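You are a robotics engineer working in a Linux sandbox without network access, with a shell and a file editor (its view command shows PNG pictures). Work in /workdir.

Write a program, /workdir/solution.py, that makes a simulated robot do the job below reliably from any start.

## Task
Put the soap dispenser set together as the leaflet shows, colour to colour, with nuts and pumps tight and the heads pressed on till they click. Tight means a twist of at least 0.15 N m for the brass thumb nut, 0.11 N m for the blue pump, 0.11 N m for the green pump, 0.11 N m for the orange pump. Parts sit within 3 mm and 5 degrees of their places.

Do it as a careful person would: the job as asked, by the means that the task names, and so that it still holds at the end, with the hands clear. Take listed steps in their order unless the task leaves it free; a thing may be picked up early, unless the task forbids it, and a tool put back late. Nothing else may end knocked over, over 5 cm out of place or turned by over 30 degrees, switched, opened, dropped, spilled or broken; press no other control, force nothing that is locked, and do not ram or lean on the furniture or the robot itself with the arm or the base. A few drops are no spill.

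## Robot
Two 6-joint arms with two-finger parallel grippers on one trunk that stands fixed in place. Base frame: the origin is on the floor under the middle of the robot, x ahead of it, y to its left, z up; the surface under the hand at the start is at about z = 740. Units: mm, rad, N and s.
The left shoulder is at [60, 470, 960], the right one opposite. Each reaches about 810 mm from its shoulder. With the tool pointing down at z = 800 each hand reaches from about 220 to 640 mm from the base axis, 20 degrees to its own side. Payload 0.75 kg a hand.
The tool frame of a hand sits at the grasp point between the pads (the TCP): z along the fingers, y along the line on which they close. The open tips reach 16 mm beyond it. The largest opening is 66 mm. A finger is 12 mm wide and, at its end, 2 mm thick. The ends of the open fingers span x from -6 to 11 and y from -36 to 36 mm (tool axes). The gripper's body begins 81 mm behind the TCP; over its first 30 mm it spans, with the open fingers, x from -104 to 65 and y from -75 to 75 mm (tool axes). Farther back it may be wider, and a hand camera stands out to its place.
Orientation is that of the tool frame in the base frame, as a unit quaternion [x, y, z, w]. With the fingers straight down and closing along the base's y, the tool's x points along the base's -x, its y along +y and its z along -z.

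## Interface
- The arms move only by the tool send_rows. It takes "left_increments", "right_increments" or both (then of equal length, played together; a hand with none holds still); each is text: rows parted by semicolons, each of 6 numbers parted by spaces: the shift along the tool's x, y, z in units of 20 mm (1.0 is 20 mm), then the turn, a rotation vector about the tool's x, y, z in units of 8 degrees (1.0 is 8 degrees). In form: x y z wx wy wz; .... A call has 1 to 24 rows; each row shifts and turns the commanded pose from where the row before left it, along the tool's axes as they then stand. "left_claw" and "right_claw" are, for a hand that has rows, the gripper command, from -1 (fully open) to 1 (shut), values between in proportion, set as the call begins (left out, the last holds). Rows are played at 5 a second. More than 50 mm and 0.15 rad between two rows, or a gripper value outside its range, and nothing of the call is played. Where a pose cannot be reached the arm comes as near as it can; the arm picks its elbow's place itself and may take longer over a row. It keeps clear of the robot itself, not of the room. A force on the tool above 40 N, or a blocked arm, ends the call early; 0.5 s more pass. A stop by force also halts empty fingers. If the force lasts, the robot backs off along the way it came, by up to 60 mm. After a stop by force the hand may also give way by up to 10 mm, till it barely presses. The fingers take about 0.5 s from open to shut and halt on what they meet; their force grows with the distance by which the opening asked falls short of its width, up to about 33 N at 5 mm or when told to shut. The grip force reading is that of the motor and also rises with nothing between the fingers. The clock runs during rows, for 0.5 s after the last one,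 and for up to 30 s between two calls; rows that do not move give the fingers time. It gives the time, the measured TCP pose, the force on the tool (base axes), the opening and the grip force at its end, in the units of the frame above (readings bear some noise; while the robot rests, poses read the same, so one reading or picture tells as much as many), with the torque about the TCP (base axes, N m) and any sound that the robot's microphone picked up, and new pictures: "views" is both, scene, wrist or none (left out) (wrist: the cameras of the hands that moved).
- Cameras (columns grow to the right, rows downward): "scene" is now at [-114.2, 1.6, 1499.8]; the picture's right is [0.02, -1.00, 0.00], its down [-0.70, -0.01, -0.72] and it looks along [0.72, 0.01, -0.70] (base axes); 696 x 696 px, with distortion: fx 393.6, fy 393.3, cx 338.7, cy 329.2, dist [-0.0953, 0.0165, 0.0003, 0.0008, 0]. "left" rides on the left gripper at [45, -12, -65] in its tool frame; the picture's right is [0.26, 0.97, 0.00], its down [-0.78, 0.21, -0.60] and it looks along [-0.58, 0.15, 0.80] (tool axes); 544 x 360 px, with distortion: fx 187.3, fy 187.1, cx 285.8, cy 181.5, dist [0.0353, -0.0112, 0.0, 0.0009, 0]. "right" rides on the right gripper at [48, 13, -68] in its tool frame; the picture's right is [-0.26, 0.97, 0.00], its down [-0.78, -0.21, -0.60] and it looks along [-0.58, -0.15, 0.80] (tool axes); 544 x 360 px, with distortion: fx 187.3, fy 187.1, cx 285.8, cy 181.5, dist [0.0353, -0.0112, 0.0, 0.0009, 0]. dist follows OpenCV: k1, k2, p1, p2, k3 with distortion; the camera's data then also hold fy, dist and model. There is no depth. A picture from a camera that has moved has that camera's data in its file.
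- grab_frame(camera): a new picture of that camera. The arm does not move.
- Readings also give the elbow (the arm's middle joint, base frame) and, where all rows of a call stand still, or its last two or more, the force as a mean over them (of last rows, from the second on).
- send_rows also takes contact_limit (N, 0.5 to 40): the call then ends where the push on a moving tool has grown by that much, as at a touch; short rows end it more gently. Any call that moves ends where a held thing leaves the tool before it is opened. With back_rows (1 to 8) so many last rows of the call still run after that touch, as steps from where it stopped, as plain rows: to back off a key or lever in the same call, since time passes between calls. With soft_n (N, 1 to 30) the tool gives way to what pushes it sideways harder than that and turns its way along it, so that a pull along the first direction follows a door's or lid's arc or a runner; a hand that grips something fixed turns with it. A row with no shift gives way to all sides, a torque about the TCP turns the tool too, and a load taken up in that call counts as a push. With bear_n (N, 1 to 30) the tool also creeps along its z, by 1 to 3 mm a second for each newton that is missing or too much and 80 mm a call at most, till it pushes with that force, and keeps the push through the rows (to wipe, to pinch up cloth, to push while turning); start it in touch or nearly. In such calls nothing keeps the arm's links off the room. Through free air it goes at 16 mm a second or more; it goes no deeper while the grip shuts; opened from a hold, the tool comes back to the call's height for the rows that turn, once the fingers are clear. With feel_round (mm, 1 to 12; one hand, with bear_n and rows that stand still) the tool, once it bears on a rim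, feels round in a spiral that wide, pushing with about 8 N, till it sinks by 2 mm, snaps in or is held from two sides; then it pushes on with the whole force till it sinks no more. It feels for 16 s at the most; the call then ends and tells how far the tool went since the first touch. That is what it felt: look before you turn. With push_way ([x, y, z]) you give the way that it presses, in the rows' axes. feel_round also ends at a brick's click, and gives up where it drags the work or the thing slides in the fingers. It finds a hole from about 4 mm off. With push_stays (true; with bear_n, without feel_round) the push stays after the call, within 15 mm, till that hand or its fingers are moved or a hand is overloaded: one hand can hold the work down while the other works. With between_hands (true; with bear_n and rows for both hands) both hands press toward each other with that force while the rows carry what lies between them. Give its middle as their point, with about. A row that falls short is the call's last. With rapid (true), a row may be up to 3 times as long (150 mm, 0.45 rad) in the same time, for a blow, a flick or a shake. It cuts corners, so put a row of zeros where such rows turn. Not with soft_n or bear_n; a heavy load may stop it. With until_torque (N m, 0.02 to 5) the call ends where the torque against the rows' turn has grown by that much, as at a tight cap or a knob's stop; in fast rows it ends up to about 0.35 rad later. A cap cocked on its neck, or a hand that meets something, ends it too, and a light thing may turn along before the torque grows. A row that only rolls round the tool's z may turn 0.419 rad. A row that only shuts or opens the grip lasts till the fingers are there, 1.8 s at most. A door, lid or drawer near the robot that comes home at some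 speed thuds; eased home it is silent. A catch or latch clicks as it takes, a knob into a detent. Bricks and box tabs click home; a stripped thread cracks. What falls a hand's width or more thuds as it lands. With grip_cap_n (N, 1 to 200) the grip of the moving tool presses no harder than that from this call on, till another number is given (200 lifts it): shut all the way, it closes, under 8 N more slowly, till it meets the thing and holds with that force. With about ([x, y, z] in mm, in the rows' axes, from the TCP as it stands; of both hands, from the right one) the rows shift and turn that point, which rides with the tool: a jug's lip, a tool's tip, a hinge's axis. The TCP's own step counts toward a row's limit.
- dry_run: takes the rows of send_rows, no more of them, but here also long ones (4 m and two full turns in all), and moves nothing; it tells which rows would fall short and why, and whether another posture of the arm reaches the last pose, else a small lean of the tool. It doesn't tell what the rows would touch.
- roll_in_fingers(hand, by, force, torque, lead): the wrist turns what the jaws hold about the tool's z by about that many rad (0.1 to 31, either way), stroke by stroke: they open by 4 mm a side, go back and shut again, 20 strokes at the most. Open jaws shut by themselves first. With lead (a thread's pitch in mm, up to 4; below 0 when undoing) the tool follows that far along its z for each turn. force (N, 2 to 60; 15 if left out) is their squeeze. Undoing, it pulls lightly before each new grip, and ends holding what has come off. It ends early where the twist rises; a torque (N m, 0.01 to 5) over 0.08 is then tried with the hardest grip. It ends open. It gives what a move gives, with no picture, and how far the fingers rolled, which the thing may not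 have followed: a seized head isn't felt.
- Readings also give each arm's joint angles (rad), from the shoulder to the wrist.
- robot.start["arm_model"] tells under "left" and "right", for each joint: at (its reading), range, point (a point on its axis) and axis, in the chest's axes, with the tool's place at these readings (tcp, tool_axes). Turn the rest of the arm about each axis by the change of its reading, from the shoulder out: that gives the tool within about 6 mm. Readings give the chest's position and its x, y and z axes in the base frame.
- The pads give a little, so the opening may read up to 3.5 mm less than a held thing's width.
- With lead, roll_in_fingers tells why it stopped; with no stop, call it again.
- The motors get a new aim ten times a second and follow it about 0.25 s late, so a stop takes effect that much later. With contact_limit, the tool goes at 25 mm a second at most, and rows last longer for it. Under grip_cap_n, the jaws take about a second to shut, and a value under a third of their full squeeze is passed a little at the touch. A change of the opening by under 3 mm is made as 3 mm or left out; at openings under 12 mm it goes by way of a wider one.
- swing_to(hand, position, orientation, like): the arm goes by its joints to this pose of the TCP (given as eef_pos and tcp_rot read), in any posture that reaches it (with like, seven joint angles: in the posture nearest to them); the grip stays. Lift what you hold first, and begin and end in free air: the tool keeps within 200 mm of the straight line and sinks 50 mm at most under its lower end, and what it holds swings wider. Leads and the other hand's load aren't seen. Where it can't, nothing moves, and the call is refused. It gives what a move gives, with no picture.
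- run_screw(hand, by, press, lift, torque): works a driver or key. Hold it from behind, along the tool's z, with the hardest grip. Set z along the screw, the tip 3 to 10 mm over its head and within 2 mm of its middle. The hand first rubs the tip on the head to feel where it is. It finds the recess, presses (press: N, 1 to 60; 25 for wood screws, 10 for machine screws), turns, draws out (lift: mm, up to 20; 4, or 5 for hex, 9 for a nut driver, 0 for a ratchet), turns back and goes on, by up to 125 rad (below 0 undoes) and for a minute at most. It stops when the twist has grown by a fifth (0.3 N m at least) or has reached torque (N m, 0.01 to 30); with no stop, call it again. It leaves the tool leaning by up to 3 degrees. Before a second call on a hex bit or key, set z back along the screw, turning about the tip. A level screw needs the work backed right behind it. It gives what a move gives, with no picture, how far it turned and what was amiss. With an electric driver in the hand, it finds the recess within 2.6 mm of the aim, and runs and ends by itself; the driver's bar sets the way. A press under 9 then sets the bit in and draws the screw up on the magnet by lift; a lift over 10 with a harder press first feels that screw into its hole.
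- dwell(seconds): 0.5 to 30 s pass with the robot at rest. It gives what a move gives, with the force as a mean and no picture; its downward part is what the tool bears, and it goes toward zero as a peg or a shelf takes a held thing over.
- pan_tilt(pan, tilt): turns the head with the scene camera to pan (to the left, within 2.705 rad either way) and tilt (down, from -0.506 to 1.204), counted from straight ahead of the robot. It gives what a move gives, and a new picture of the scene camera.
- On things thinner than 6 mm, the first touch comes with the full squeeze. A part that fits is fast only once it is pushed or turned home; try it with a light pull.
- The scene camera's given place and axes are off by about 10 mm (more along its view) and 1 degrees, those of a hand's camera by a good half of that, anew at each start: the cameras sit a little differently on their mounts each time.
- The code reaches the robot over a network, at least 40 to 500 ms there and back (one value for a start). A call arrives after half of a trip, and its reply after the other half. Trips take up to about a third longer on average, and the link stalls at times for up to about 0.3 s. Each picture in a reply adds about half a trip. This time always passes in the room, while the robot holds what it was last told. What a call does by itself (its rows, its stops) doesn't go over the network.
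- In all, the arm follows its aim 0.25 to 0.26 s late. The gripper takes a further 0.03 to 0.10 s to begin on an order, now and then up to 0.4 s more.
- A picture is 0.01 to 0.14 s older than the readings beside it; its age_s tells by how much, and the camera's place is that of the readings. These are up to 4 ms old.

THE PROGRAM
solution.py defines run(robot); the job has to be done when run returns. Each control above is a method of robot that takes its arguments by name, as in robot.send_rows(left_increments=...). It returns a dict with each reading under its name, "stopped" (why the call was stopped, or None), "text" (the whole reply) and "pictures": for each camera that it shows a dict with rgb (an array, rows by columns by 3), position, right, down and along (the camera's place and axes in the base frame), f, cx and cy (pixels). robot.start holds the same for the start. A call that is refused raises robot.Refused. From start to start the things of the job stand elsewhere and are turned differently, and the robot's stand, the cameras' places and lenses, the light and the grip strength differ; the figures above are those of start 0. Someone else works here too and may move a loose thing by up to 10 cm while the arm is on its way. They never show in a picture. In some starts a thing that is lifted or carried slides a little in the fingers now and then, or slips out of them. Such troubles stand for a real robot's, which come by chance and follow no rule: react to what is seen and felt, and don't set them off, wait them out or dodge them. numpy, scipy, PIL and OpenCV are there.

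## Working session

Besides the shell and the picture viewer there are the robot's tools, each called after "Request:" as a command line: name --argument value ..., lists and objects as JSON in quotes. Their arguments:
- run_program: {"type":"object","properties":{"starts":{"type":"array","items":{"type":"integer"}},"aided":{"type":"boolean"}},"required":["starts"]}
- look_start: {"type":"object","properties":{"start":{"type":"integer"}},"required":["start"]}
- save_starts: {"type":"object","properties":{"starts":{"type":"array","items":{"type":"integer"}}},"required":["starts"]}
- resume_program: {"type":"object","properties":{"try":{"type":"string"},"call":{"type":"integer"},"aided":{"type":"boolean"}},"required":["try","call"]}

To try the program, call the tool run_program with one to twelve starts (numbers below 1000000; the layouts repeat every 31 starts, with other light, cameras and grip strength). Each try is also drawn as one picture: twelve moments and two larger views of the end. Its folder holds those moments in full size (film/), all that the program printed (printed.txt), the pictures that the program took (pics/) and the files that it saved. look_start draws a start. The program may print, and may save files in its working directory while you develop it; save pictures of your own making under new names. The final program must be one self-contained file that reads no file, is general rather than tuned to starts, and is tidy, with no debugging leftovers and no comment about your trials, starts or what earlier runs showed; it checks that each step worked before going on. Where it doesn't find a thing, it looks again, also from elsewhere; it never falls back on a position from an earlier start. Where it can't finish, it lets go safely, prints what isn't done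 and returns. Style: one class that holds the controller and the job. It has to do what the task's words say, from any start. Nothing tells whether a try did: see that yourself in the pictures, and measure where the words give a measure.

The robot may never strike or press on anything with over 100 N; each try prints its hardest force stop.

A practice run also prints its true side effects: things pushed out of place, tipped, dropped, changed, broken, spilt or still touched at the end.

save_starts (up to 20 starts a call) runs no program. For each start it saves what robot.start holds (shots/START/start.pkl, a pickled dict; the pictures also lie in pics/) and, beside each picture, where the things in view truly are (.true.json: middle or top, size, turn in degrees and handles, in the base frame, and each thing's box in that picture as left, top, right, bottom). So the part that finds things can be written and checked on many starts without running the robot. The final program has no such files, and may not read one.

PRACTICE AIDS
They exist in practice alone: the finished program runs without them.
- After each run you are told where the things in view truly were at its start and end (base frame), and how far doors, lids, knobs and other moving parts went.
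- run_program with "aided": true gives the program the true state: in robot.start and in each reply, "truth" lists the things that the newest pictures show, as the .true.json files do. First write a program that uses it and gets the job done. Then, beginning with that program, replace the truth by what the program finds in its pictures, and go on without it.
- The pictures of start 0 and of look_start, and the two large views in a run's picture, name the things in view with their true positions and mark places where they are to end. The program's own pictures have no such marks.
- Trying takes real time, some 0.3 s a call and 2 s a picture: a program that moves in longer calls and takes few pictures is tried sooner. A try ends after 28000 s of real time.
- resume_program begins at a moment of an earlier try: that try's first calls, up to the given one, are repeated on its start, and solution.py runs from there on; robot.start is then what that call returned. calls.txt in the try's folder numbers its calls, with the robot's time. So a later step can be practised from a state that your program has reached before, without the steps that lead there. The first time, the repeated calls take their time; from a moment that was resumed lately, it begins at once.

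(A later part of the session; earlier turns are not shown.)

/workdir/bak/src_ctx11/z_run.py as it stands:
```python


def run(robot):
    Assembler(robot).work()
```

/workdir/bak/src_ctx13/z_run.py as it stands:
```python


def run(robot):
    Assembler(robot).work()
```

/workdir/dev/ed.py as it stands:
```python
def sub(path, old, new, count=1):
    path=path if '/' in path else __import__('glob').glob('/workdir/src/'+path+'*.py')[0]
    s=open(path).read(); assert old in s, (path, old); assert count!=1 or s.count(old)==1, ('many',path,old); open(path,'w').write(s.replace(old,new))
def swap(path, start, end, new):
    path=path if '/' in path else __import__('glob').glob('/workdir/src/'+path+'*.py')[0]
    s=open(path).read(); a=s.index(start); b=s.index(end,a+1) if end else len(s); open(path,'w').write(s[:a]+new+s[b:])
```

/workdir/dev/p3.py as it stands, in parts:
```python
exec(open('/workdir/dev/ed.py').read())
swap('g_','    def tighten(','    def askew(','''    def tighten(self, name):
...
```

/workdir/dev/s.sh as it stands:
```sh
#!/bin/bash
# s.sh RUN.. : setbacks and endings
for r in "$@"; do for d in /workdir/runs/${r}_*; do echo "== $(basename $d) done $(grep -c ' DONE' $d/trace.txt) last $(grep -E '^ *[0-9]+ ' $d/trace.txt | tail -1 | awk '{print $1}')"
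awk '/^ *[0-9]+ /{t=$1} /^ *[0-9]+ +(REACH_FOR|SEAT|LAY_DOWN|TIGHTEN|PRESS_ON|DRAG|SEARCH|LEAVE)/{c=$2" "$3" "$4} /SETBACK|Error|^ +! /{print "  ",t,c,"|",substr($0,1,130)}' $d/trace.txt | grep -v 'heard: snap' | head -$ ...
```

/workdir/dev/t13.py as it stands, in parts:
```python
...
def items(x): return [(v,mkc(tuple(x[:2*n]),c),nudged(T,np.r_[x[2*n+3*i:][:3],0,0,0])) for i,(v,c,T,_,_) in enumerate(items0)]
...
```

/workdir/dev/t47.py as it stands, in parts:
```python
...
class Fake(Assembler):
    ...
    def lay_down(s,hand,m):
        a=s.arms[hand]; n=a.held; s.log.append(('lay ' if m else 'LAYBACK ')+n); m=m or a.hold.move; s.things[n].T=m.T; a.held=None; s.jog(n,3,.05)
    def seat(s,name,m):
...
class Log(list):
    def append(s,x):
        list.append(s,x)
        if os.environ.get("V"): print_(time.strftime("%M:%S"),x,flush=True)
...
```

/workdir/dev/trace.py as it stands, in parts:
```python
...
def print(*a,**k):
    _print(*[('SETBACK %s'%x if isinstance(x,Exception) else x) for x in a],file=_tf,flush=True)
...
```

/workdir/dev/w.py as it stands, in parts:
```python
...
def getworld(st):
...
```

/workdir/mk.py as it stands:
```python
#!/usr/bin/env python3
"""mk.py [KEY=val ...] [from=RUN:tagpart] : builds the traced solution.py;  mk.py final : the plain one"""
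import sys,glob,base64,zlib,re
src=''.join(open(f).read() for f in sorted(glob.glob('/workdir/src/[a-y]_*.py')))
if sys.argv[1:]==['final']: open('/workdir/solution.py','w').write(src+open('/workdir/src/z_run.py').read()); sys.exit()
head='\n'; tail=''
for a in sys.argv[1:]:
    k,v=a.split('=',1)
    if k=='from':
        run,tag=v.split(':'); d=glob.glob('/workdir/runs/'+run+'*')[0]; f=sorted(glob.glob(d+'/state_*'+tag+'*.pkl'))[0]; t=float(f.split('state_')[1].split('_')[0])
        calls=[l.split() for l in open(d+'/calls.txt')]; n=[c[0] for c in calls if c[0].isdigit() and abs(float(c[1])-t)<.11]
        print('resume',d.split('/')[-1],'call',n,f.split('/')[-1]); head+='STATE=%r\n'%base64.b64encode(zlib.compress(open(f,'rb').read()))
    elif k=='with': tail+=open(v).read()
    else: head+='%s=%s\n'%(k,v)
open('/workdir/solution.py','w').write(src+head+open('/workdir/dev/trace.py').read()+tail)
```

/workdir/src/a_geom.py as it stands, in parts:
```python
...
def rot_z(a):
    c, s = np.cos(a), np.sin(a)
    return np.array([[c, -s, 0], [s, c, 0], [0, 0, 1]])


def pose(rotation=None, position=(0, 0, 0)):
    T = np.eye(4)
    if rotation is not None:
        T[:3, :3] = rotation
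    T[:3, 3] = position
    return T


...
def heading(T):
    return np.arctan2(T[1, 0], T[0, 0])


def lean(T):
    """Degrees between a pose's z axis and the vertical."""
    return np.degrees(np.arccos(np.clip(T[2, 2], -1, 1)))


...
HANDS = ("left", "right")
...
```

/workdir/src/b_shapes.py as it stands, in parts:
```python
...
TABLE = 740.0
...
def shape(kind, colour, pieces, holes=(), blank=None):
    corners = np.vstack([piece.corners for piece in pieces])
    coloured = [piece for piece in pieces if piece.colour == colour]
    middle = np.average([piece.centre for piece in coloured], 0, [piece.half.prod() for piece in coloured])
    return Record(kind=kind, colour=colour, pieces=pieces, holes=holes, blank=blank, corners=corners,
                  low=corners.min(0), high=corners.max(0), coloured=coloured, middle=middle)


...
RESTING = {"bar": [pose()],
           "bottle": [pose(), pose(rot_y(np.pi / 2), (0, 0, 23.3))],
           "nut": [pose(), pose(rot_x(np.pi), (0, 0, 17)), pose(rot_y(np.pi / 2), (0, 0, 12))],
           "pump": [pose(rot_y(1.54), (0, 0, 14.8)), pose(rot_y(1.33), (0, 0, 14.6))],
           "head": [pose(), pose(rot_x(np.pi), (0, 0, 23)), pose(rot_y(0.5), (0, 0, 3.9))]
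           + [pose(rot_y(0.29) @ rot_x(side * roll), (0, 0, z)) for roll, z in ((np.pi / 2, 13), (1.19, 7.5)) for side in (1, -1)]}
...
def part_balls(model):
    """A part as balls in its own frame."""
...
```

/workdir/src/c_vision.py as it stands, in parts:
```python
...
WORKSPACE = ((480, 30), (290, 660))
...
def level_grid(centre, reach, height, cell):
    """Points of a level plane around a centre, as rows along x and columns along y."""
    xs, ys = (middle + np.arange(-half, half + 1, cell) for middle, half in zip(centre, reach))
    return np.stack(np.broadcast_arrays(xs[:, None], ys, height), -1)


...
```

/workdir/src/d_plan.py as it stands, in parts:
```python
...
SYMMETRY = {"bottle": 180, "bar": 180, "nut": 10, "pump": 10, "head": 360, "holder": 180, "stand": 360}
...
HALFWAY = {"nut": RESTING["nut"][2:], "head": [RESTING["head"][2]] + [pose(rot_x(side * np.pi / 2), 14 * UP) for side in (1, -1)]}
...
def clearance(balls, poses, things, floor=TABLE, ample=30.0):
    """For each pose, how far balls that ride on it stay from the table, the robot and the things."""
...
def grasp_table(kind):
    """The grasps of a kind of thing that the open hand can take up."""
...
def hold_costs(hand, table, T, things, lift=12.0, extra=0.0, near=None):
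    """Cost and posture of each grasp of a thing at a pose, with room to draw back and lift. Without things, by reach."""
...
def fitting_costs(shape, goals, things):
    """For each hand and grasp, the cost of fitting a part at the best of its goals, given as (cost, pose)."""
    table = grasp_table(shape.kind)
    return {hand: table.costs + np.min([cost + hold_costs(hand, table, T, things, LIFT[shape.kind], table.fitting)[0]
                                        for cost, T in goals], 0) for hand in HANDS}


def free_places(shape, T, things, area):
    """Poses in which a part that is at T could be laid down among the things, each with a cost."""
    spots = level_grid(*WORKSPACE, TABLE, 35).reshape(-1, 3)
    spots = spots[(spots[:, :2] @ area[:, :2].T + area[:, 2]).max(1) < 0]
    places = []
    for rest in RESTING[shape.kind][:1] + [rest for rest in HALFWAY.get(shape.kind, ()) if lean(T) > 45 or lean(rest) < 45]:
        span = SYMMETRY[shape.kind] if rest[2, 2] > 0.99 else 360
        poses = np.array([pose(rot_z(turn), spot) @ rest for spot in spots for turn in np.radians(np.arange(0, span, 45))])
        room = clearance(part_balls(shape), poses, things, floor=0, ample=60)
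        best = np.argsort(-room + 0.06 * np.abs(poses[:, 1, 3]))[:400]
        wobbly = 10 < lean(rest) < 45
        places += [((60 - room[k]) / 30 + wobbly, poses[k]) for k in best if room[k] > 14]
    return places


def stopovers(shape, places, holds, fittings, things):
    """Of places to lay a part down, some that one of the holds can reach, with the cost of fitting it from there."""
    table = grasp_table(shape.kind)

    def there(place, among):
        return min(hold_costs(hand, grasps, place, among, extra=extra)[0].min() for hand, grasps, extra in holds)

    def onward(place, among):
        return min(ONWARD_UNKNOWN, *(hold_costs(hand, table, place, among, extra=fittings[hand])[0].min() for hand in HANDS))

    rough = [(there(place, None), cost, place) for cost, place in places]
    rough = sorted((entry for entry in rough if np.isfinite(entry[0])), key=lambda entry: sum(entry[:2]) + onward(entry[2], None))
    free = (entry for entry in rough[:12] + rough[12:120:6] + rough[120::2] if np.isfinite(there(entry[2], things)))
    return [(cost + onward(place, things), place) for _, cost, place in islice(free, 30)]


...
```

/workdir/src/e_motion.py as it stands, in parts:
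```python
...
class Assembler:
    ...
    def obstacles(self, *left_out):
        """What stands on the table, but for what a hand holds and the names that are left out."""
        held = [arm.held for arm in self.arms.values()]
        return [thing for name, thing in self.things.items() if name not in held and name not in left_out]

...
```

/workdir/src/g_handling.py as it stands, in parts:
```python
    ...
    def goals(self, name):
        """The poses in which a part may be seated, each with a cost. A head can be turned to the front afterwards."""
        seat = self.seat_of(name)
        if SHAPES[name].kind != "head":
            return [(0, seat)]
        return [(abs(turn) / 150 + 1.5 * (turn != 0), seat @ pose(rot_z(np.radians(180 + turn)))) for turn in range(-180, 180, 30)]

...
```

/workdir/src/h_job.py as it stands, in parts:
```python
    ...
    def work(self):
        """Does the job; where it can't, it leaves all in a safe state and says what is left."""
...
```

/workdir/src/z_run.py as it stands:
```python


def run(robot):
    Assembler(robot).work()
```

View /workdir/v/m.png

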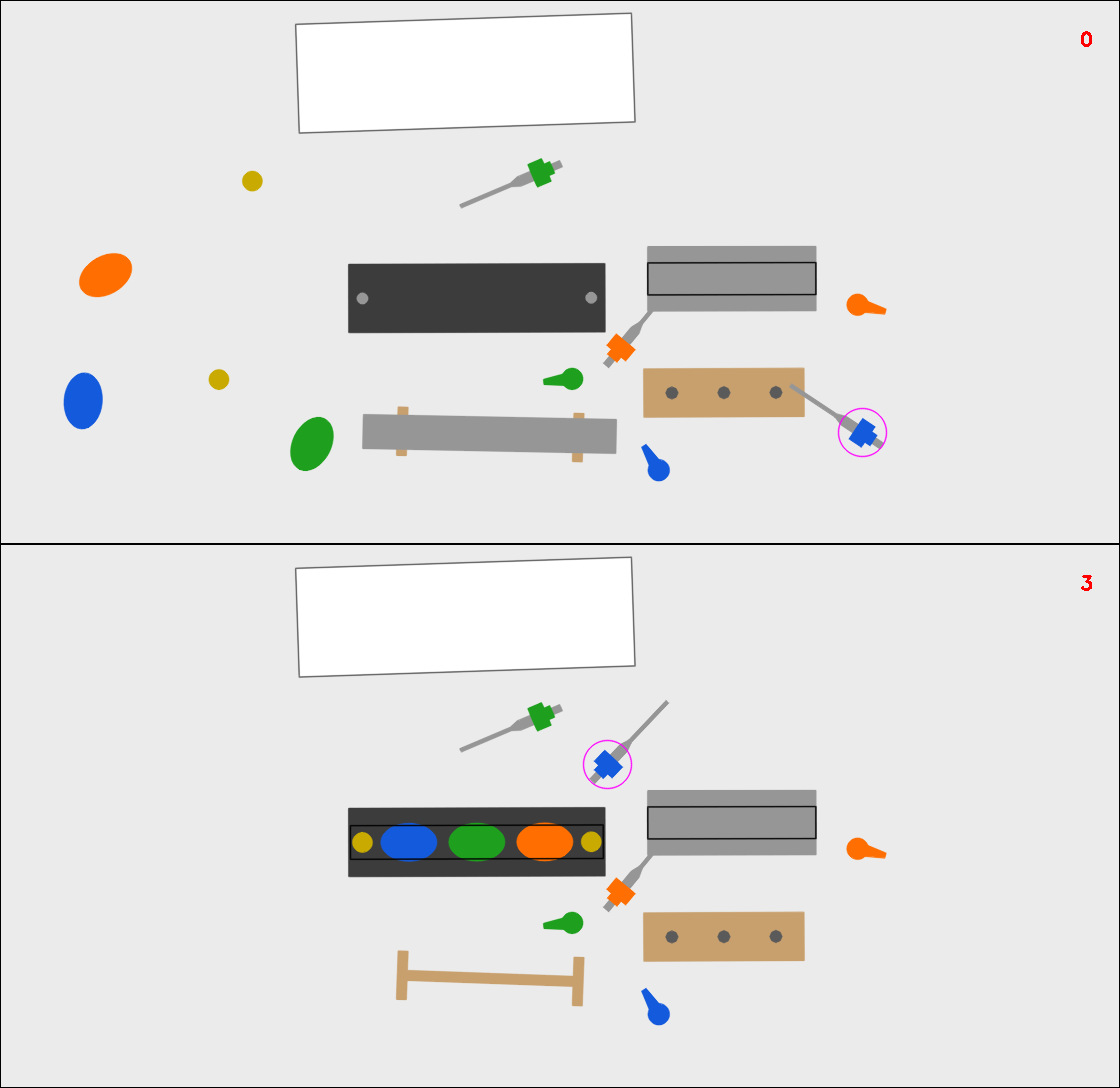

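```bash
cd /workdir && export OMP_NUM_THREADS=1 OPENBLAS_NUM_THREADS=1 && cat t47_2.txt | tail -1 | cut -c1-300; cat > dev/t49.py <<'E'
exec(open('/workdir/dev/t47.py').read().split('from multiprocessing')[0])
n=int(sys.argv[2]); x=Fake(getworld(n),np.random.default_rng(1000*int(sys.argv[1])+n))
class Done(Exception): pass
old=x.fit
def fit(name):
    if name=='blue pump': raise Done
    old(name)
x.fit=fit
try: x.work()
except Done: pass
name='blue pump'; th=x.things[name]; things=x.obstacles(name); table=grasp_table('pump')
picks={h:hold_costs(h,table,th.T,things) for h in HANDS}
for h,(c,q) in picks.items(): print(h,[(round(c[k]+table.costs[k],1),table.widths[k]) for k in np.argsort(c+table.costs)[:12] if np.isfinite(c[k])])
fittings=fitting_costs(th.shape,x.goals(name),things)
places=free_places(th.shape,th.T,things,x.area); print(len(places))
t0=time.time(); res=[]
for cost,P in places:
    a0=hold_costs('right',table,P,None,extra=picks['right'][0]+table.costs)[0].min()
    o0=min(hold_costs(h,table,P,None,extra=fittings[h])[0].min() for h in HANDS)
    a=hold_costs('right',table,P,things,extra=picks['right'][0]+table.costs)[0].min() if np.isfinite(a0) else np.inf
    o=min(hold_costs(h,table,P,things,extra=fittings[h])[0].min() for h in HANDS) if np.isfinite(o0) else np.inf
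    res.append((cost,a0,o0,a,o,*P[:2,3],np.degrees(heading(P))))
res=np.array(res); np.set_printoptions(suppress=True,precision=1,linewidth=200)
print(time.time()-t0,np.isfinite(res[:,1:5]).sum(0)); print(res[np.argsort(res[:,0]+res[:,3]+res[:,4])[:8]]); print(res[np.argsort(res[:,4])[:20]])
E
python dev/t49.py 2 18
```

```text
30 t49 lay o bottle; lay right nut; lay g pump; !The set is put together.
left []
right [(np.float64(1.3), np.int64(30)), (np.float64(1.3), np.int64(30)), (np.float64(1.4), np.int64(30)), (np.float64(1.4), np.int64(30)), (np.float64(1.4), np.int64(30)), (np.float64(1.4), np.int64(30)), (np.float64(1.4), np.int64(30)), (np.float64(1.5), np.int64(30)), (np.float64(1.5), np.int64(30)), (np.float64(1.5), np.int64(30)), (np.float64(1.8), np.int64(30)), (np.float64(1.8), np.int64(30))]
400
11.141041040420532 [  5 397   2 395]
[[   0.     inf    2.     inf    3.4  330.   280.     0. ]
 [   0.     inf    2.     inf    3.3  295.   315.  -135. ]
 [   0.     inf    3.1    inf    4.6  575.   315.   -45. ]
 [   0.     inf    2.     inf    3.3  295.   315.   -90. ]
 [   0.     inf    2.     inf    3.2  365.   315.  -135. ]
 [   0.     inf    2.     inf    3.2  575.   315.    90. ]
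 [   0.     inf    2.     inf    3.3  330.   315.   -90. ]
 [   0.     inf    2.     inf    3.8  575.   315.   -90. ]]
[[   0.     inf    1.9    inf    3.1  540.   455.   180. ]
 [   0.     inf    1.9    inf    3.1  505.   455.   180. ]
 [   0.     inf    1.9    inf    3.1  540.   490.   180. ]
 [   0.     inf    1.9    inf    3.1  505.   490.   180. ]
 [   0.     inf    1.9    inf    3.1  575.   420.   180. ]
 [   0.     inf    1.9    inf    3.1  540.   420.   180. ]
 [   0.2    inf    1.9    inf    3.1  610.   385.   180. ]
 [   0.     inf    1.9    inf    3.1  505.   420.   180. ]
 [   0.     inf    1.9    inf    3.1  505.   525.   180. ]
 [   0.1    inf    1.9    inf    3.1  575.   385.   180. ]
 [   0.     inf    1.9    inf    3.1  540.   385.   180. ]
 [   0.     inf    1.9    inf    3.1  505.   385.   180. ]
 [   0.     inf    1.9    inf    3.2  540.   350.   135. ]
 [   0.2    inf    1.9    inf    3.2  505.   350.   135. ]
 [   0.     inf    1.9    inf    3.2  540.   385.   135. ]
 [   0.     inf    2.     inf    3.2  470.   560.   180. ]
 [   0.     inf    1.9    inf    3.2  505.   385.   135. ]
 [   0.     inf    1.9    inf    3.2  540.   420.   135. ]
 [   0.     inf    1.9    inf    3.2  470.   560.  -135. ]
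 [   0.     inf    1.9    inf    3.2  540.   490.  -135. ]]
```

```bash
cd /workdir && export OMP_NUM_THREADS=1 OPENBLAS_NUM_THREADS=1 && python - <<'E'
exec(open('dev/ed.py').read())
swap('d','def free_places','def stopovers','''def free_places(shape, T, things, area):
    """Poses in which a part that is at T could be laid down, each with a cost: the roomiest of every patch of the table."""
    spots = level_grid(*WORKSPACE, TABLE, 35).reshape(-1, 3)
    spots = spots[(spots[:, :2] @ area[:, :2].T + area[:, 2]).max(1) < 0]
    places = []
    for rest in RESTING[shape.kind][:1] + [rest for rest in HALFWAY.get(shape.kind, ()) if lean(T) > 45 or lean(rest) < 45]:
        turns = np.radians(np.arange(0, SYMMETRY[shape.kind] if rest[2, 2] > 0.99 else 360, 45))
        poses = np.array([pose(rot_z(turn), spot) @ rest for spot in spots for turn in turns])
        room = clearance(part_balls(shape), poses, things, floor=0, ample=60)
        patches = {(*poses[k, :2, 3] // (70 if len(turns) > 1 else 35), k % len(turns)): k for k in np.argsort(room)}
        wobbly = 10 < lean(rest) < 45
        places += [((60 - room[k]) / 30 + wobbly, poses[k]) for k in patches.values() if room[k] > 14]
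    return places


''')
E
python dev/t49.py 2 18 | tail -32 | head -14
```

```text
left []
right [(np.float64(1.3), np.int64(30)), (np.float64(1.3), np.int64(30)), (np.float64(1.4), np.int64(30)), (np.float64(1.4), np.int64(30)), (np.float64(1.4), np.int64(30)), (np.float64(1.4), np.int64(30)), (np.float64(1.4), np.int64(30)), (np.float64(1.5), np.int64(30)), (np.float64(1.5), np.int64(30)), (np.float64(1.5), np.int64(30)), (np.float64(1.8), np.int64(30)), (np.float64(1.8), np.int64(30))]
215
8.526432514190674 [ 31 196  22 183]
[[  1.5   1.9   2.    4.5   3.5 330.   70.  -90. ]
 [  1.2   1.4   2.1   2.6   5.7 295.  -70.    0. ]
 [  1.3   2.    2.    5.    4.1 365.  140.   90. ]
 [  1.    3.3   2.    5.5   4.1 365.  105.  -90. ]
 [  1.5   1.3   2.3   3.8   5.7 330.   35.  -90. ]
 [  1.    3.8   2.    6.4   4.1 365.  140.  -90. ]
 [  1.    9.5   2.   12.    3.5 365.  245.   90. ]
 [  1.5   4.7   inf   inf   inf 540.   35.  -90. ]]
[[   0.     inf    1.9    inf    3.1  540.   455.   180. ]
 [   0.     inf    1.9    inf    3.1  540.   490.   180. ]
```

```bash
cd /workdir && export OMP_NUM_THREADS=1 OPENBLAS_NUM_THREADS=1 && python - <<'E'
exec(open('dev/ed.py').read())
sub('d','''rough[:12] + rough[12:120:6] + rough[120::2]''','''rough[:24] + rough[24:120:3] + rough[120::2]''')
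sub('d','islice(free, 30)','islice(free, 40)')
E
sed -i "s/s.log.append(('lay ' if m else 'LAYBACK ')+n)/s.log.append(('lay%.0f '%m.cost if m else 'LAYBACK ')+n)/" dev/t47.py
(nohup nice python dev/t47.py 2 18 $(seq 0 17) $(seq 19 30) > t47_2b.txt 2>&1 &); sleep 575; cut -c1-420 t47_2b.txt
```

```text
18 t45 lay10 b pump; lay8 g pump; lay8 o pump; turn o pump c9 t30 a-113; !The set is put together.
1 t52 pick g pump c20 w30; lay9 g pump; lay6 b head; turn o pump c9 t30 a-123; lay7 g head; !The set is put together.
0 t101 DRAG holder [ -1. 142.] 1; pick o pump c17 w4; lay9 o pump; turn right nut c10 t40 a-123; lay9 b pump; turn b pump c9 t36 a-142; lay8 g pump; turn g pump c12 t30 a-76; turn o pump c12 t36 a-66; lay7 b head; DRAG holder [   0. -125.] -2; !The set is put together.
2 t43 pick b pump c18 w8; lay9 b pump; lay9 o pump; !The set is put together.
3 t76 lay9 right nut; pick b pump c15 w8; lay8 b pump; turn g pump c10 t36 a-113; lay8 o pump; lay6 b head; lay7 g head; !The set is put together.
4 t84 DRAG holder [-66.  -1.] -2; pick b pump c15 w30; lay10 b pump; DRAG holder [  2. -28.] -28; DRAG holder [ 34. -19.] -39; pick g pump c35 w12; lay31 g pump; pick o head c20 w26; lay9 o head; turn right nut c11 t40 a-104; lay9 g pump; turn o pump c9 t30 a-113; DRAG holder [30. 49.] 67; !The set is put together.
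5 t64 pick g pump c17 w4; lay9 g pump; lay10 b pump; lay8 o pump; lay6 b head; !The set is put together.
6 t53 lay8 right nut; pick b pump c16 w4; lay8 b pump; turn g pump c10 t36 a-113; lay6 b head; !The set is put together.
7 t43 pick o pump c15 w30; lay8 o pump; lay10 b pump; pick g pump c15 w30; lay9 g pump; !The set is put together.
9 t35 lay9 g pump; lay9 b pump; pick o pump c16 w8; lay8 o pump; !The set is put together.
10 t50 lay9 g pump; !The set is put together.
8 t105 DRAG stand [-6. 33.] 5; lay8 right nut; lay8 b pump; lay7 g head; DRAG holder [  8. -15.] 16; pick g pump c16 w4; lay10 g pump; lay6 o bottle; turn g pump c11 t30 a-85; lay8 o pump; !The set is put together.
12 t62 DRAG holder [-17. -10.] 0; lay9 g pump; lay8 o pump; lay11 b pump; turn o pump c9 t30 a-113; lay7 b head; pick g head c17 w16; lay13 g head; !The set is put together.
11 t87 lay6 o bottle; lay6 g bottle; lay8 right nut; lay8 b pump; turn b pump c11 t36 a-123; lay8 g pump; turn g pump c10 t36 a-132; pick o pump c15 w4; lay8 o pump; lay6 g head; !The set is put together.
14 t39 lay8 o pump; lay6 b head; !The set is put together.
15 t44 pick g pump c20 w4; lay8 g pump; lay8 o pump; !The set is put together.
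13 t102 lay8 right nut; DRAG holder [46. 78.] 0; lay10 b pump; turn right nut c10 t30 a-104; lay8 g pump; turn o pump c12 t30 a-66; lay7 b head; DRAG holder [-44. -75.] 1; !The set is put together.
```

```bash
cd /workdir && sleep 400; tail -n +18 t47_2b.txt | cut -c1-420; pgrep -f t47.py | wc -l
```

```text
17 t32 pick o head c18 w26; lay9 o head; lay9 b pump; !The set is put together.
16 t57 lay8 right nut; lay5 o bottle; lay8 b pump; !The set is put together.
20 t52 lay6 o bottle; lay8 right nut; lay8 b pump; turn b pump c10 t30 a-104; lay8 g pump; turn g pump c10 t30 a-113; !The set is put together.
19 t86 lay8 right nut; lay9 b pump; lay7 o pump; lay7 g head; !The set is put together.
21 t67 pick g pump c16 w4; lay8 g pump; lay8 b pump; DRAG holder [ 50. -88.] 18; pick o pump c18 w4; lay11 o pump; turn right nut c11 t40 a-85; turn o pump c9 t30 a-142; lay7 b head; pick g head c16 w48; lay7 g head; DRAG holder [-38.  70.] -14; !The set is put together.
22 t58 lay8 right nut; lay8 b pump; pick o pump c19 w4; lay9 o pump; turn o pump c10 t30 a-113; lay6 b head; !The set is put together.
24 t70 lay7 o pump; lay9 b pump; lay8 g pump; lay6 g head; !The set is put together.
23 t84 pick g pump c19 w4; lay8 g pump; turn g pump c10 t30 a-113; lay8 o pump; lay11 g head; seat g head c8; !The set is put together.
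25 t39 lay6 b head; lay8 b pump; turn g pump c9 t30 a-123; pick o pump c17 w4; lay9 o pump; turn o pump c10 t36 a-104; !The set is put together.
26 t40 lay9 b pump; lay7 b head; !The set is put together.
28 t34 pick g pump c16 w8; lay7 g pump; turn g pump c10 t30 a-104; !The set is put together.
27 t48 lay10 b pump; lay9 g pump; turn g pump c10 t30 a-113; pick o pump c15 w30; lay9 o pump; turn o pump c10 t30 a-104; lay8 b head; !The set is put together.
29 t42 lay8 g pump; turn g pump c10 t36 a-113; lay9 o pump; lay7 o head; !The set is put together.
30 t63 lay5 o bottle; lay8 right nut; lay8 g pump; !The set is put together.
0
```

```bash
cd /workdir && ./mk.py TRIES=6 && python -c "import ast;ast.parse(open('solution.py').read())"
```

```text
(no output)
```

Request:
run_program --starts '[186,173,168,176,178,160,162,175]' --aided true

```text
start 186: the program ran to its end; ended at 2613 s after 1551 calls; force stops 0; side effects: none; picture: runs/067_start186/film.png
truly, at the start (base frame, mm): neck bar middle [389.0, 44.0, 759.0], turned -93.0 degrees; blue dispenser bottle middle [539.0, 517.0, 800.0], turned 118.0 degrees; green dispenser bottle middle [376.0, 280.0, 800.0], turned -103.0 degrees; orange dispenser bottle middle [583.0, 302.0, 800.0], turned 9.0 degrees; brass thumb nut middle [737.0, 486.0, 748.0], turned -136.0 degrees; brass thumb nut middle [388.0, 457.0, 748.0], turned 48.0 degrees; blue pump middle [567.0, -433.0, 754.0], turned -52.0 degrees; blue pump head middle [356.0, -324.0, 751.0], turned -108.0 degrees; green pump middle [696.0, -386.0, 754.0], turned 108.0 degrees; green pump head middle [579.0, -231.0, 751.0], turned -28.0 degrees; orange pump middle [716.0, -273.0, 754.0], turned 82.0 degrees; orange pump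 head middle [485.0, 55.0, 751.0], turned 49.0 degrees; peg board middle [521.0, -258.0, 752.0], turned -102.0 degrees; bar rest middle [389.0, 44.0, 748.0], turned -93.0 degrees; pump holder middle [656.0, -296.0, 794.0], turned -102.0 degrees; dispenser stand middle [568.0, 50.0, 803.0], turned -90.0 degrees
truly, at the end (base frame, mm): neck bar middle [553.0, 49.0, 850.0], turned -87.0 degrees; blue dispenser bottle middle [548.0, 135.0, 810.0], turned 92.0 degrees; green dispenser bottle middle [552.0, 50.0, 810.0], turned -85.0 degrees; orange dispenser bottle middle [557.0, -34.0, 810.0], turned -87.0 degrees; brass thumb nut middle [544.0, 193.0, 862.0], turned -179.0 degrees; brass thumb nut middle [562.0, -93.0, 862.0], turned -123.0 degrees; blue pump middle [548.0, 135.0, 826.0], turned 26.0 degrees; blue pump head middle [537.0, 134.0, 893.0], turned -85.0 degrees; green pump middle [552.0, 50.0, 826.0], turned -6.0 degrees; green pump head middle [541.0, 50.0, 893.0], turned -89.0 degrees; orange pump middle [557.0, -34.0, 826.0], turned -4.0 degrees; orange pump head middle [546.0, -35.0, 893.0], turned -87.0 degrees
12 done; real 2962

start 173: the program ran to its end; ended at 2373 s after 1228 calls; force stops 0; side effects: none; picture: runs/067_start173/film.png
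truly, at the start (base frame, mm): neck bar middle [298.0, 85.0, 759.0], turned -92.0 degrees; blue dispenser bottle middle [345.0, 591.0, 800.0], turned -177.0 degrees; green dispenser bottle middle [286.0, 306.0, 800.0], turned -24.0 degrees; orange dispenser bottle middle [498.0, 564.0, 800.0], turned -61.0 degrees; brass thumb nut middle [367.0, 422.0, 748.0], turned 104.0 degrees; brass thumb nut middle [616.0, 379.0, 748.0], turned 24.0 degrees; blue pump middle [313.0, -348.0, 755.0], turned 54.0 degrees; blue pump head middle [260.0, -121.0, 751.0], turned 121.0 degrees; green pump middle [610.0, 55.0, 754.0], turned 113.0 degrees; green pump head middle [366.0, -9.0, 751.0], turned -174.0 degrees; orange pump middle [434.0, -104.0, 754.0], turned -40.0 degrees; orange pump head middle [450.0, -388.0, 751.0], turned -15.0 degrees; dispenser stand middle [468.0, 100.0, 803.0], turned -90.0 degrees; bar rest middle [298.0, 85.0, 748.0], turned -92.0 degrees; peg board middle [348.0, -210.0, 752.0], turned -90.0 degrees; pump holder middle [488.0, -220.0, 794.0], turned -90.0 degrees
truly, at the end (base frame, mm): neck bar middle [467.0, 102.0, 850.0], turned -89.0 degrees; blue dispenser bottle middle [467.0, 186.0, 810.0], turned 92.0 degrees; green dispenser bottle middle [469.0, 101.0, 810.0], turned -91.0 degrees; orange dispenser bottle middle [469.0, 16.0, 810.0], turned -88.0 degrees; brass thumb nut middle [466.0, 243.0, 862.0], turned 19.0 degrees; brass thumb nut middle [470.0, -43.0, 862.0], turned -39.0 degrees; blue pump middle [467.0, 186.0, 826.0], turned 23.0 degrees; blue pump head middle [455.0, 186.0, 893.0], turned -90.0 degrees; green pump middle [469.0, 101.0, 826.0], turned 23.0 degrees; green pump head middle [457.0, 101.0, 893.0], turned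 -90.0 degrees; orange pump middle [469.0, 16.0, 826.0], turned 12.0 degrees; orange pump head middle [457.0, 16.0, 893.0], turned -90.0 degrees
12 done; real 2659

start 168: the program ran to its end; ended at 2362 s after 1343 calls; force stops 0; side effects: none; picture: runs/067_start168/film.png
truly, at the start (base frame, mm): neck bar middle [354.0, 68.0, 759.0], turned -97.0 degrees; blue dispenser bottle middle [348.0, 286.0, 800.0], turned -144.0 degrees; green dispenser bottle middle [394.0, 512.0, 800.0], turned 91.0 degrees; orange dispenser bottle middle [592.0, 443.0, 800.0], turned 83.0 degrees; brass thumb nut middle [612.0, 198.0, 748.0], turned 146.0 degrees; brass thumb nut middle [447.0, 296.0, 748.0], turned 22.0 degrees; blue pump middle [697.0, -340.0, 754.0], turned -164.0 degrees; blue pump head middle [315.0, -255.0, 751.0], turned -164.0 degrees; green pump middle [581.0, -170.0, 754.0], turned 174.0 degrees; green pump head middle [367.0, -191.0, 763.0], turned 5.0 degrees; orange pump middle [537.0, -363.0, 754.0], turned 156.0 degrees; orange pump head middle [315.0, -172.0, 751.0], turned 166.0 degrees; peg board middle [391.0, -240.0, 752.0], turned -85.0 degrees; bar rest middle [354.0, 68.0, 748.0], turned -97.0 degrees; dispenser stand middle [518.0, 100.0, 803.0], turned -90.0 degrees; pump holder middle [635.0, -240.0, 794.0], turned -101.0 degrees
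truly, at the end (base frame, mm): neck bar middle [518.0, 97.0, 850.0], turned -91.0 degrees; blue dispenser bottle middle [518.0, 182.0, 810.0], turned -92.0 degrees; green dispenser bottle middle [516.0, 98.0, 810.0], turned 90.0 degrees; orange dispenser bottle middle [516.0, 13.0, 810.0], turned 89.0 degrees; brass thumb nut middle [515.0, -45.0, 862.0], turned 167.0 degrees; brass thumb nut middle [518.0, 241.0, 862.0], turned -85.0 degrees; blue pump middle [518.0, 182.0, 826.0], turned -95.0 degrees; blue pump head middle [506.0, 183.0, 893.0], turned -91.0 degrees; green pump middle [516.0, 98.0, 826.0], turned 55.0 degrees; green pump head middle [504.0, 98.0, 893.0], turned -90.0 degrees; orange pump middle [516.0, 13.0, 826.0], turned -100.0 degrees; orange pump head middle [504.0, 14.0, 893.0], turned -93.0 degrees
12 done; real 2714

start 176: the program ran to its end; ended at 2525 s after 1503 calls; force stops 0; side effects: none; picture: runs/067_start176/film.png
truly, at the start (base frame, mm): neck bar middle [359.0, 157.0, 759.0], turned -109.0 degrees; blue dispenser bottle middle [572.0, 389.0, 800.0], turned 70.0 degrees; green dispenser bottle middle [507.0, 636.0, 800.0], turned 125.0 degrees; orange dispenser bottle middle [420.0, 446.0, 800.0], turned 108.0 degrees; brass thumb nut middle [606.0, 288.0, 748.0], turned 30.0 degrees; brass thumb nut middle [582.0, 538.0, 748.0], turned 175.0 degrees; blue pump middle [615.0, -245.0, 754.0], turned -62.0 degrees; blue pump head middle [505.0, -335.0, 751.0], turned 1.0 degrees; green pump middle [607.0, 54.0, 754.0], turned 75.0 degrees; green pump head middle [483.0, -170.0, 750.0], turned -100.0 degrees; orange pump middle [629.0, -57.0, 754.0], turned 45.0 degrees; orange pump head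 middle [381.0, -105.0, 751.0], turned 63.0 degrees; bar rest middle [359.0, 157.0, 748.0], turned -109.0 degrees; dispenser stand middle [518.0, 150.0, 803.0], turned -90.0 degrees; peg board middle [384.0, -210.0, 752.0], turned -68.0 degrees; pump holder middle [538.0, -170.0, 794.0], turned -90.0 degrees
truly, at the end (base frame, mm): neck bar middle [513.0, 150.0, 850.0], turned -91.0 degrees; blue dispenser bottle middle [515.0, 234.0, 810.0], turned 89.0 degrees; green dispenser bottle middle [513.0, 150.0, 810.0], turned 85.0 degrees; orange dispenser bottle middle [510.0, 65.0, 810.0], turned 84.0 degrees; brass thumb nut middle [509.0, 7.0, 862.0], turned 61.0 degrees; brass thumb nut middle [516.0, 293.0, 862.0], turned 142.0 degrees; blue pump middle [515.0, 234.0, 826.0], turned -63.0 degrees; blue pump head middle [503.0, 234.0, 893.0], turned -91.0 degrees; green pump middle [513.0, 150.0, 826.0], turned -4.0 degrees; green pump head middle [448.0, 182.0, 748.0], turned 110.0 degrees; orange pump middle [510.0, 65.0, 826.0], turned -7.0 degrees; orange pump head middle [381.0, -105.0, 751.0], turned 63.0 degrees
10 done; real 2718

start 178: the program ran to its end; ended at 2263 s after 1271 calls; force stops 0; side effects: none; picture: runs/067_start178/film.png
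truly, at the start (base frame, mm): neck bar middle [318.0, -23.0, 759.0], turned -115.0 degrees; blue dispenser bottle middle [570.0, -11.0, 800.0], turned -83.0 degrees; green dispenser bottle middle [609.0, 209.0, 800.0], turned -106.0 degrees; orange dispenser bottle middle [442.0, 243.0, 800.0], turned -13.0 degrees; brass thumb nut middle [612.0, -95.0, 748.0], turned 154.0 degrees; brass thumb nut middle [342.0, 199.0, 748.0], turned 67.0 degrees; blue pump middle [374.0, -466.0, 754.0], turned 17.0 degrees; blue pump head middle [261.0, -326.0, 751.0], turned 105.0 degrees; green pump middle [549.0, -467.0, 754.0], turned -40.0 degrees; green pump head middle [418.0, -401.0, 751.0], turned 156.0 degrees; orange pump middle [470.0, -366.0, 753.0], turned -18.0 degrees; orange pump head middle [514.0, -516.0, 751.0], turned -111.0 degrees; bar rest middle [318.0, -23.0, 748.0], turned -115.0 degrees; dispenser stand middle [468.0, 0.0, 803.0], turned -90.0 degrees; peg board middle [404.0, -300.0, 752.0], turned -117.0 degrees; pump holder middle [524.0, -372.0, 794.0], turned -117.0 degrees
truly, at the end (base frame, mm): neck bar middle [467.0, 0.0, 850.0], turned -90.0 degrees; blue dispenser bottle middle [467.0, 86.0, 810.0], turned -89.0 degrees; green dispenser bottle middle [467.0, 0.0, 810.0], turned -91.0 degrees; orange dispenser bottle middle [467.0, -84.0, 810.0], turned 89.0 degrees; brass thumb nut middle [467.0, -143.0, 862.0], turned 14.0 degrees; brass thumb nut middle [467.0, 143.0, 862.0], turned 51.0 degrees; blue pump middle [467.0, 86.0, 826.0], turned 32.0 degrees; blue pump head middle [456.0, 86.0, 893.0], turned -89.0 degrees; green pump middle [467.0, 0.0, 826.0], turned 79.0 degrees; green pump head middle [456.0, 1.0, 893.0], turned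 -90.0 degrees; orange pump middle [467.0, -84.0, 826.0], turned -63.0 degrees; orange pump head middle [455.0, -84.0, 894.0], turned -90.0 degrees; pump holder middle [524.0, -372.0, 794.0], turned -117.0 degrees
12 done; real 2615

start 160: the program ran to its end; ended at 2524 s after 1192 calls; force stops 0; side effects: none; picture: runs/067_start160/film.png
truly, at the start (base frame, mm): neck bar middle [302.0, 144.0, 759.0], turned -76.0 degrees; blue dispenser bottle middle [430.0, 313.0, 800.0], turned 101.0 degrees; green dispenser bottle middle [545.0, 374.0, 800.0], turned 24.0 degrees; orange dispenser bottle middle [317.0, 514.0, 800.0], turned 99.0 degrees; brass thumb nut middle [264.0, 363.0, 748.0], turned 23.0 degrees; brass thumb nut middle [583.0, 161.0, 748.0], turned 94.0 degrees; blue pump middle [590.0, -279.0, 754.0], turned -127.0 degrees; blue pump head middle [393.0, -432.0, 751.0], turned 65.0 degrees; green pump middle [547.0, -63.0, 754.0], turned -102.0 degrees; green pump head middle [276.0, -195.0, 751.0], turned -87.0 degrees; orange pump middle [415.0, -189.0, 757.0], turned 178.0 degrees; orange pump head middle [255.0, -310.0, 751.0], turned -101.0 degrees; bar rest middle [302.0, 144.0, 748.0], turned -76.0 degrees; dispenser stand middle [468.0, 50.0, 803.0], turned -90.0 degrees; peg board middle [348.0, -260.0, 752.0], turned -90.0 degrees; pump holder middle [482.0, -301.0, 794.0], turned -92.0 degrees
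truly, at the end (base frame, mm): neck bar middle [466.0, 50.0, 850.0], turned -90.0 degrees; blue dispenser bottle middle [465.0, 136.0, 810.0], turned 89.0 degrees; green dispenser bottle middle [465.0, 52.0, 810.0], turned -92.0 degrees; orange dispenser bottle middle [466.0, -34.0, 810.0], turned -92.0 degrees; brass thumb nut middle [465.0, 194.0, 862.0], turned 103.0 degrees; brass thumb nut middle [465.0, -92.0, 862.0], turned 124.0 degrees; blue pump middle [465.0, 136.0, 826.0], turned 3.0 degrees; blue pump head middle [454.0, 136.0, 894.0], turned -91.0 degrees; green pump middle [465.0, 52.0, 826.0], turned -11.0 degrees; green pump head middle [453.0, 52.0, 893.0], turned -90.0 degrees; orange pump middle [466.0, -34.0, 826.0], turned -23.0 degrees; orange pump head middle [454.0, -34.0, 893.0], turned -91.0 degrees
12 done; real 2741

start 162: the program ran to its end; ended at 1894 s after 1092 calls; force stops 0; side effects: none; picture: runs/067_start162/film.png
truly, at the start (base frame, mm): neck bar middle [306.0, 121.0, 759.0], turned -87.0 degrees; blue dispenser bottle middle [453.0, 447.0, 800.0], turned 136.0 degrees; green dispenser bottle middle [593.0, 78.0, 800.0], turned -62.0 degrees; orange dispenser bottle middle [355.0, 352.0, 800.0], turned -169.0 degrees; brass thumb nut middle [464.0, 348.0, 748.0], turned 1.0 degrees; brass thumb nut middle [619.0, 342.0, 748.0], turned -168.0 degrees; blue pump middle [532.0, -212.0, 754.0], turned -21.0 degrees; blue pump head middle [567.0, -298.0, 751.0], turned 28.0 degrees; green pump middle [478.0, -476.0, 754.0], turned -104.0 degrees; green pump head middle [300.0, -293.0, 763.0], turned -175.0 degrees; orange pump middle [598.0, -20.0, 754.0], turned 0.0 degrees; orange pump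 head middle [233.0, -28.0, 751.0], turned -170.0 degrees; bar rest middle [306.0, 121.0, 748.0], turned -87.0 degrees; peg board middle [306.0, -210.0, 752.0], turned -95.0 degrees; dispenser stand middle [468.0, 50.0, 803.0], turned -90.0 degrees; pump holder middle [466.0, -324.0, 794.0], turned -79.0 degrees
truly, at the end (base frame, mm): neck bar middle [462.0, 48.0, 850.0], turned -91.0 degrees; blue dispenser bottle middle [464.0, 133.0, 810.0], turned 89.0 degrees; green dispenser bottle middle [463.0, 48.0, 810.0], turned -93.0 degrees; orange dispenser bottle middle [461.0, -37.0, 810.0], turned -93.0 degrees; brass thumb nut middle [467.0, 191.0, 862.0], turned -40.0 degrees; brass thumb nut middle [459.0, -95.0, 862.0], turned -14.0 degrees; blue pump middle [464.0, 133.0, 826.0], turned 29.0 degrees; blue pump head middle [453.0, 133.0, 893.0], turned -91.0 degrees; green pump middle [463.0, 48.0, 826.0], turned -68.0 degrees; green pump head middle [451.0, 48.0, 894.0], turned -92.0 degrees; orange pump middle [461.0, -37.0, 826.0], turned -14.0 degrees; orange pump head middle [449.0, -37.0, 893.0], turned -94.0 degrees; pump holder middle [466.0, -324.0, 794.0], turned -79.0 degrees
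12 done; real 2145

start 175: the program ran to its end; ended at 2148 s after 1244 calls; force stops 0; side effects: none; picture: runs/067_start175/film.png
truly, at the start (base frame, mm): neck bar middle [382.0, 14.0, 759.0], turned -96.0 degrees; blue dispenser bottle middle [556.0, 173.0, 800.0], turned -19.0 degrees; green dispenser bottle middle [632.0, 68.0, 800.0], turned 125.0 degrees; orange dispenser bottle middle [448.0, 326.0, 800.0], turned -92.0 degrees; brass thumb nut middle [411.0, 210.0, 748.0], turned 124.0 degrees; brass thumb nut middle [539.0, 264.0, 748.0], turned -29.0 degrees; blue pump middle [652.0, -328.0, 754.0], turned -161.0 degrees; blue pump head middle [314.0, -326.0, 751.0], turned 27.0 degrees; green pump middle [456.0, -391.0, 754.0], turned 104.0 degrees; green pump head middle [482.0, -529.0, 751.0], turned 117.0 degrees; orange pump middle [317.0, -472.0, 754.0], turned 154.0 degrees; orange pump head middle [437.0, -220.0, 751.0], turned 176.0 degrees; bar rest middle [382.0, 14.0, 748.0], turned -96.0 degrees; dispenser stand middle [518.0, -50.0, 803.0], turned -90.0 degrees; pump holder middle [538.0, -370.0, 794.0], turned -90.0 degrees; peg board middle [398.0, -360.0, 752.0], turned -90.0 degrees
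truly, at the end (base frame, mm): neck bar middle [518.0, -51.0, 850.0], turned -89.0 degrees; blue dispenser bottle middle [518.0, 35.0, 810.0], turned -91.0 degrees; green dispenser bottle middle [519.0, -50.0, 810.0], turned 91.0 degrees; orange dispenser bottle middle [520.0, -135.0, 810.0], turned -91.0 degrees; brass thumb nut middle [520.0, -193.0, 862.0], turned 112.0 degrees; brass thumb nut middle [516.0, 93.0, 862.0], turned -80.0 degrees; blue pump middle [518.0, 35.0, 826.0], turned 9.0 degrees; blue pump head middle [506.0, 35.0, 893.0], turned -90.0 degrees; green pump middle [519.0, -50.0, 826.0], turned -10.0 degrees; green pump head middle [508.0, -50.0, 893.0], turned -88.0 degrees; orange pump middle [520.0, -135.0, 826.0], turned -7.0 degrees; orange pump head middle [509.0, -135.0, 893.0], turned -90.0 degrees; pump holder middle [538.0, -370.0, 794.0], turned -90.0 degrees; peg board middle [398.0, -360.0, 752.0], turned -90.0 degrees
12 done; real 2498
```

```bash
cd /workdir; N=20 dev/s.sh 067; cat dev/w.sh
```

```text
== 067_start160 done 12 last 2520
   2080 REACH_FOR blue head | SETBACK the blue head isn't as it was
== 067_start162 done 12 last 1890
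   224 REACH_FOR orange pump | SETBACK there is no room to take the orange pump that way
   1109 REACH_FOR blue pump | SETBACK there is no room to take the blue pump that way
== 067_start168 done 12 last 2359
   225 REACH_FOR right nut | SETBACK the right nut isn't as it was
   456 SEAT green bottle | SETBACK the green bottle has slipped in the fingers
== 067_start173 done 12 last 2369
   313 SEAT green bottle | SETBACK the green bottle isn't held well enough
   381 REACH_FOR green bottle | SETBACK the green bottle isn't held well enough
   1325 REACH_FOR right nut | SETBACK something is in the right hand's way
   1536 REACH_FOR blue pump |      ! 1610 STOP send stopped in row 8 (left hand): the held thing left the tool; the commanded pose is now the  [468. 198. 875.] 
   1536 REACH_FOR blue pump | SETBACK the left arm stopped: stopped in row 8 (left hand): the held thing left the tool; the commanded pose is now the measured o
== 067_start175 done 12 last 2145
   1909 REACH_FOR green head | SETBACK the green head isn't as it was
== 067_start176 done 10 last 2523
   401 REACH_FOR pump holder | SETBACK the right arm has no free way
   1419 SEAT blue pump | SETBACK the blue bottle isn't as it was
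   1487 SEAT blue pump | SETBACK the blue pump has slipped in the fingers
   1618 LEAVE left blue | SETBACK the blue pump doesn't seem to sit right
   2324 LAY_DOWN right right |      ! 2329 STOP swing stopped (right hand): the held thing left the tool; the commanded pose is now the measured [ 407.  541. 114
   2324 LAY_DOWN right right | SETBACK the right arm stopped: stopped (right hand): the held thing left the tool; the commanded pose is now the measured one
   2440 SEARCH green head | SETBACK the green head can't be got at
   2445 SEARCH green head | SETBACK the green head can't be got at
   2449 SEARCH green head | SETBACK the green head can't be got at
   2453 SEARCH green head | SETBACK the green head can't be got at
   2457 SEARCH green head | SETBACK the green head can't be got at
   2461 SEARCH green head | SETBACK the green head can't be got at
   2465 SEARCH green head | SETBACK the green head can't be got at
   2471 REACH_FOR pump holder | SETBACK the right arm has no free way
== 067_start178 done 12 last 2260
   1824 REACH_FOR green head | SETBACK the green head isn't in the fingers
   2122 REACH_FOR orange head | SETBACK the orange head isn't as it was
== 067_start186 done 12 last 2610
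   460 SEAT neck bar | SETBACK the stand isn't as it was
   2262 REACH_FOR green head | SETBACK the right arm can't follow its way
   2325 SEAT orange head | SETBACK the left arm has no free way
   2398 LEAVE right orange | SETBACK the orange head doesn't seem to sit right
#!/bin/bash
# w.sh RUN_START t0 t1 [width]
awk -v a=$2 -v b=$3 '/^ *[0-9]+ /{t=$1} t>=a && t<=b' /workdir/runs/$1*/trace.txt | cut -c1-${4:-140}
```

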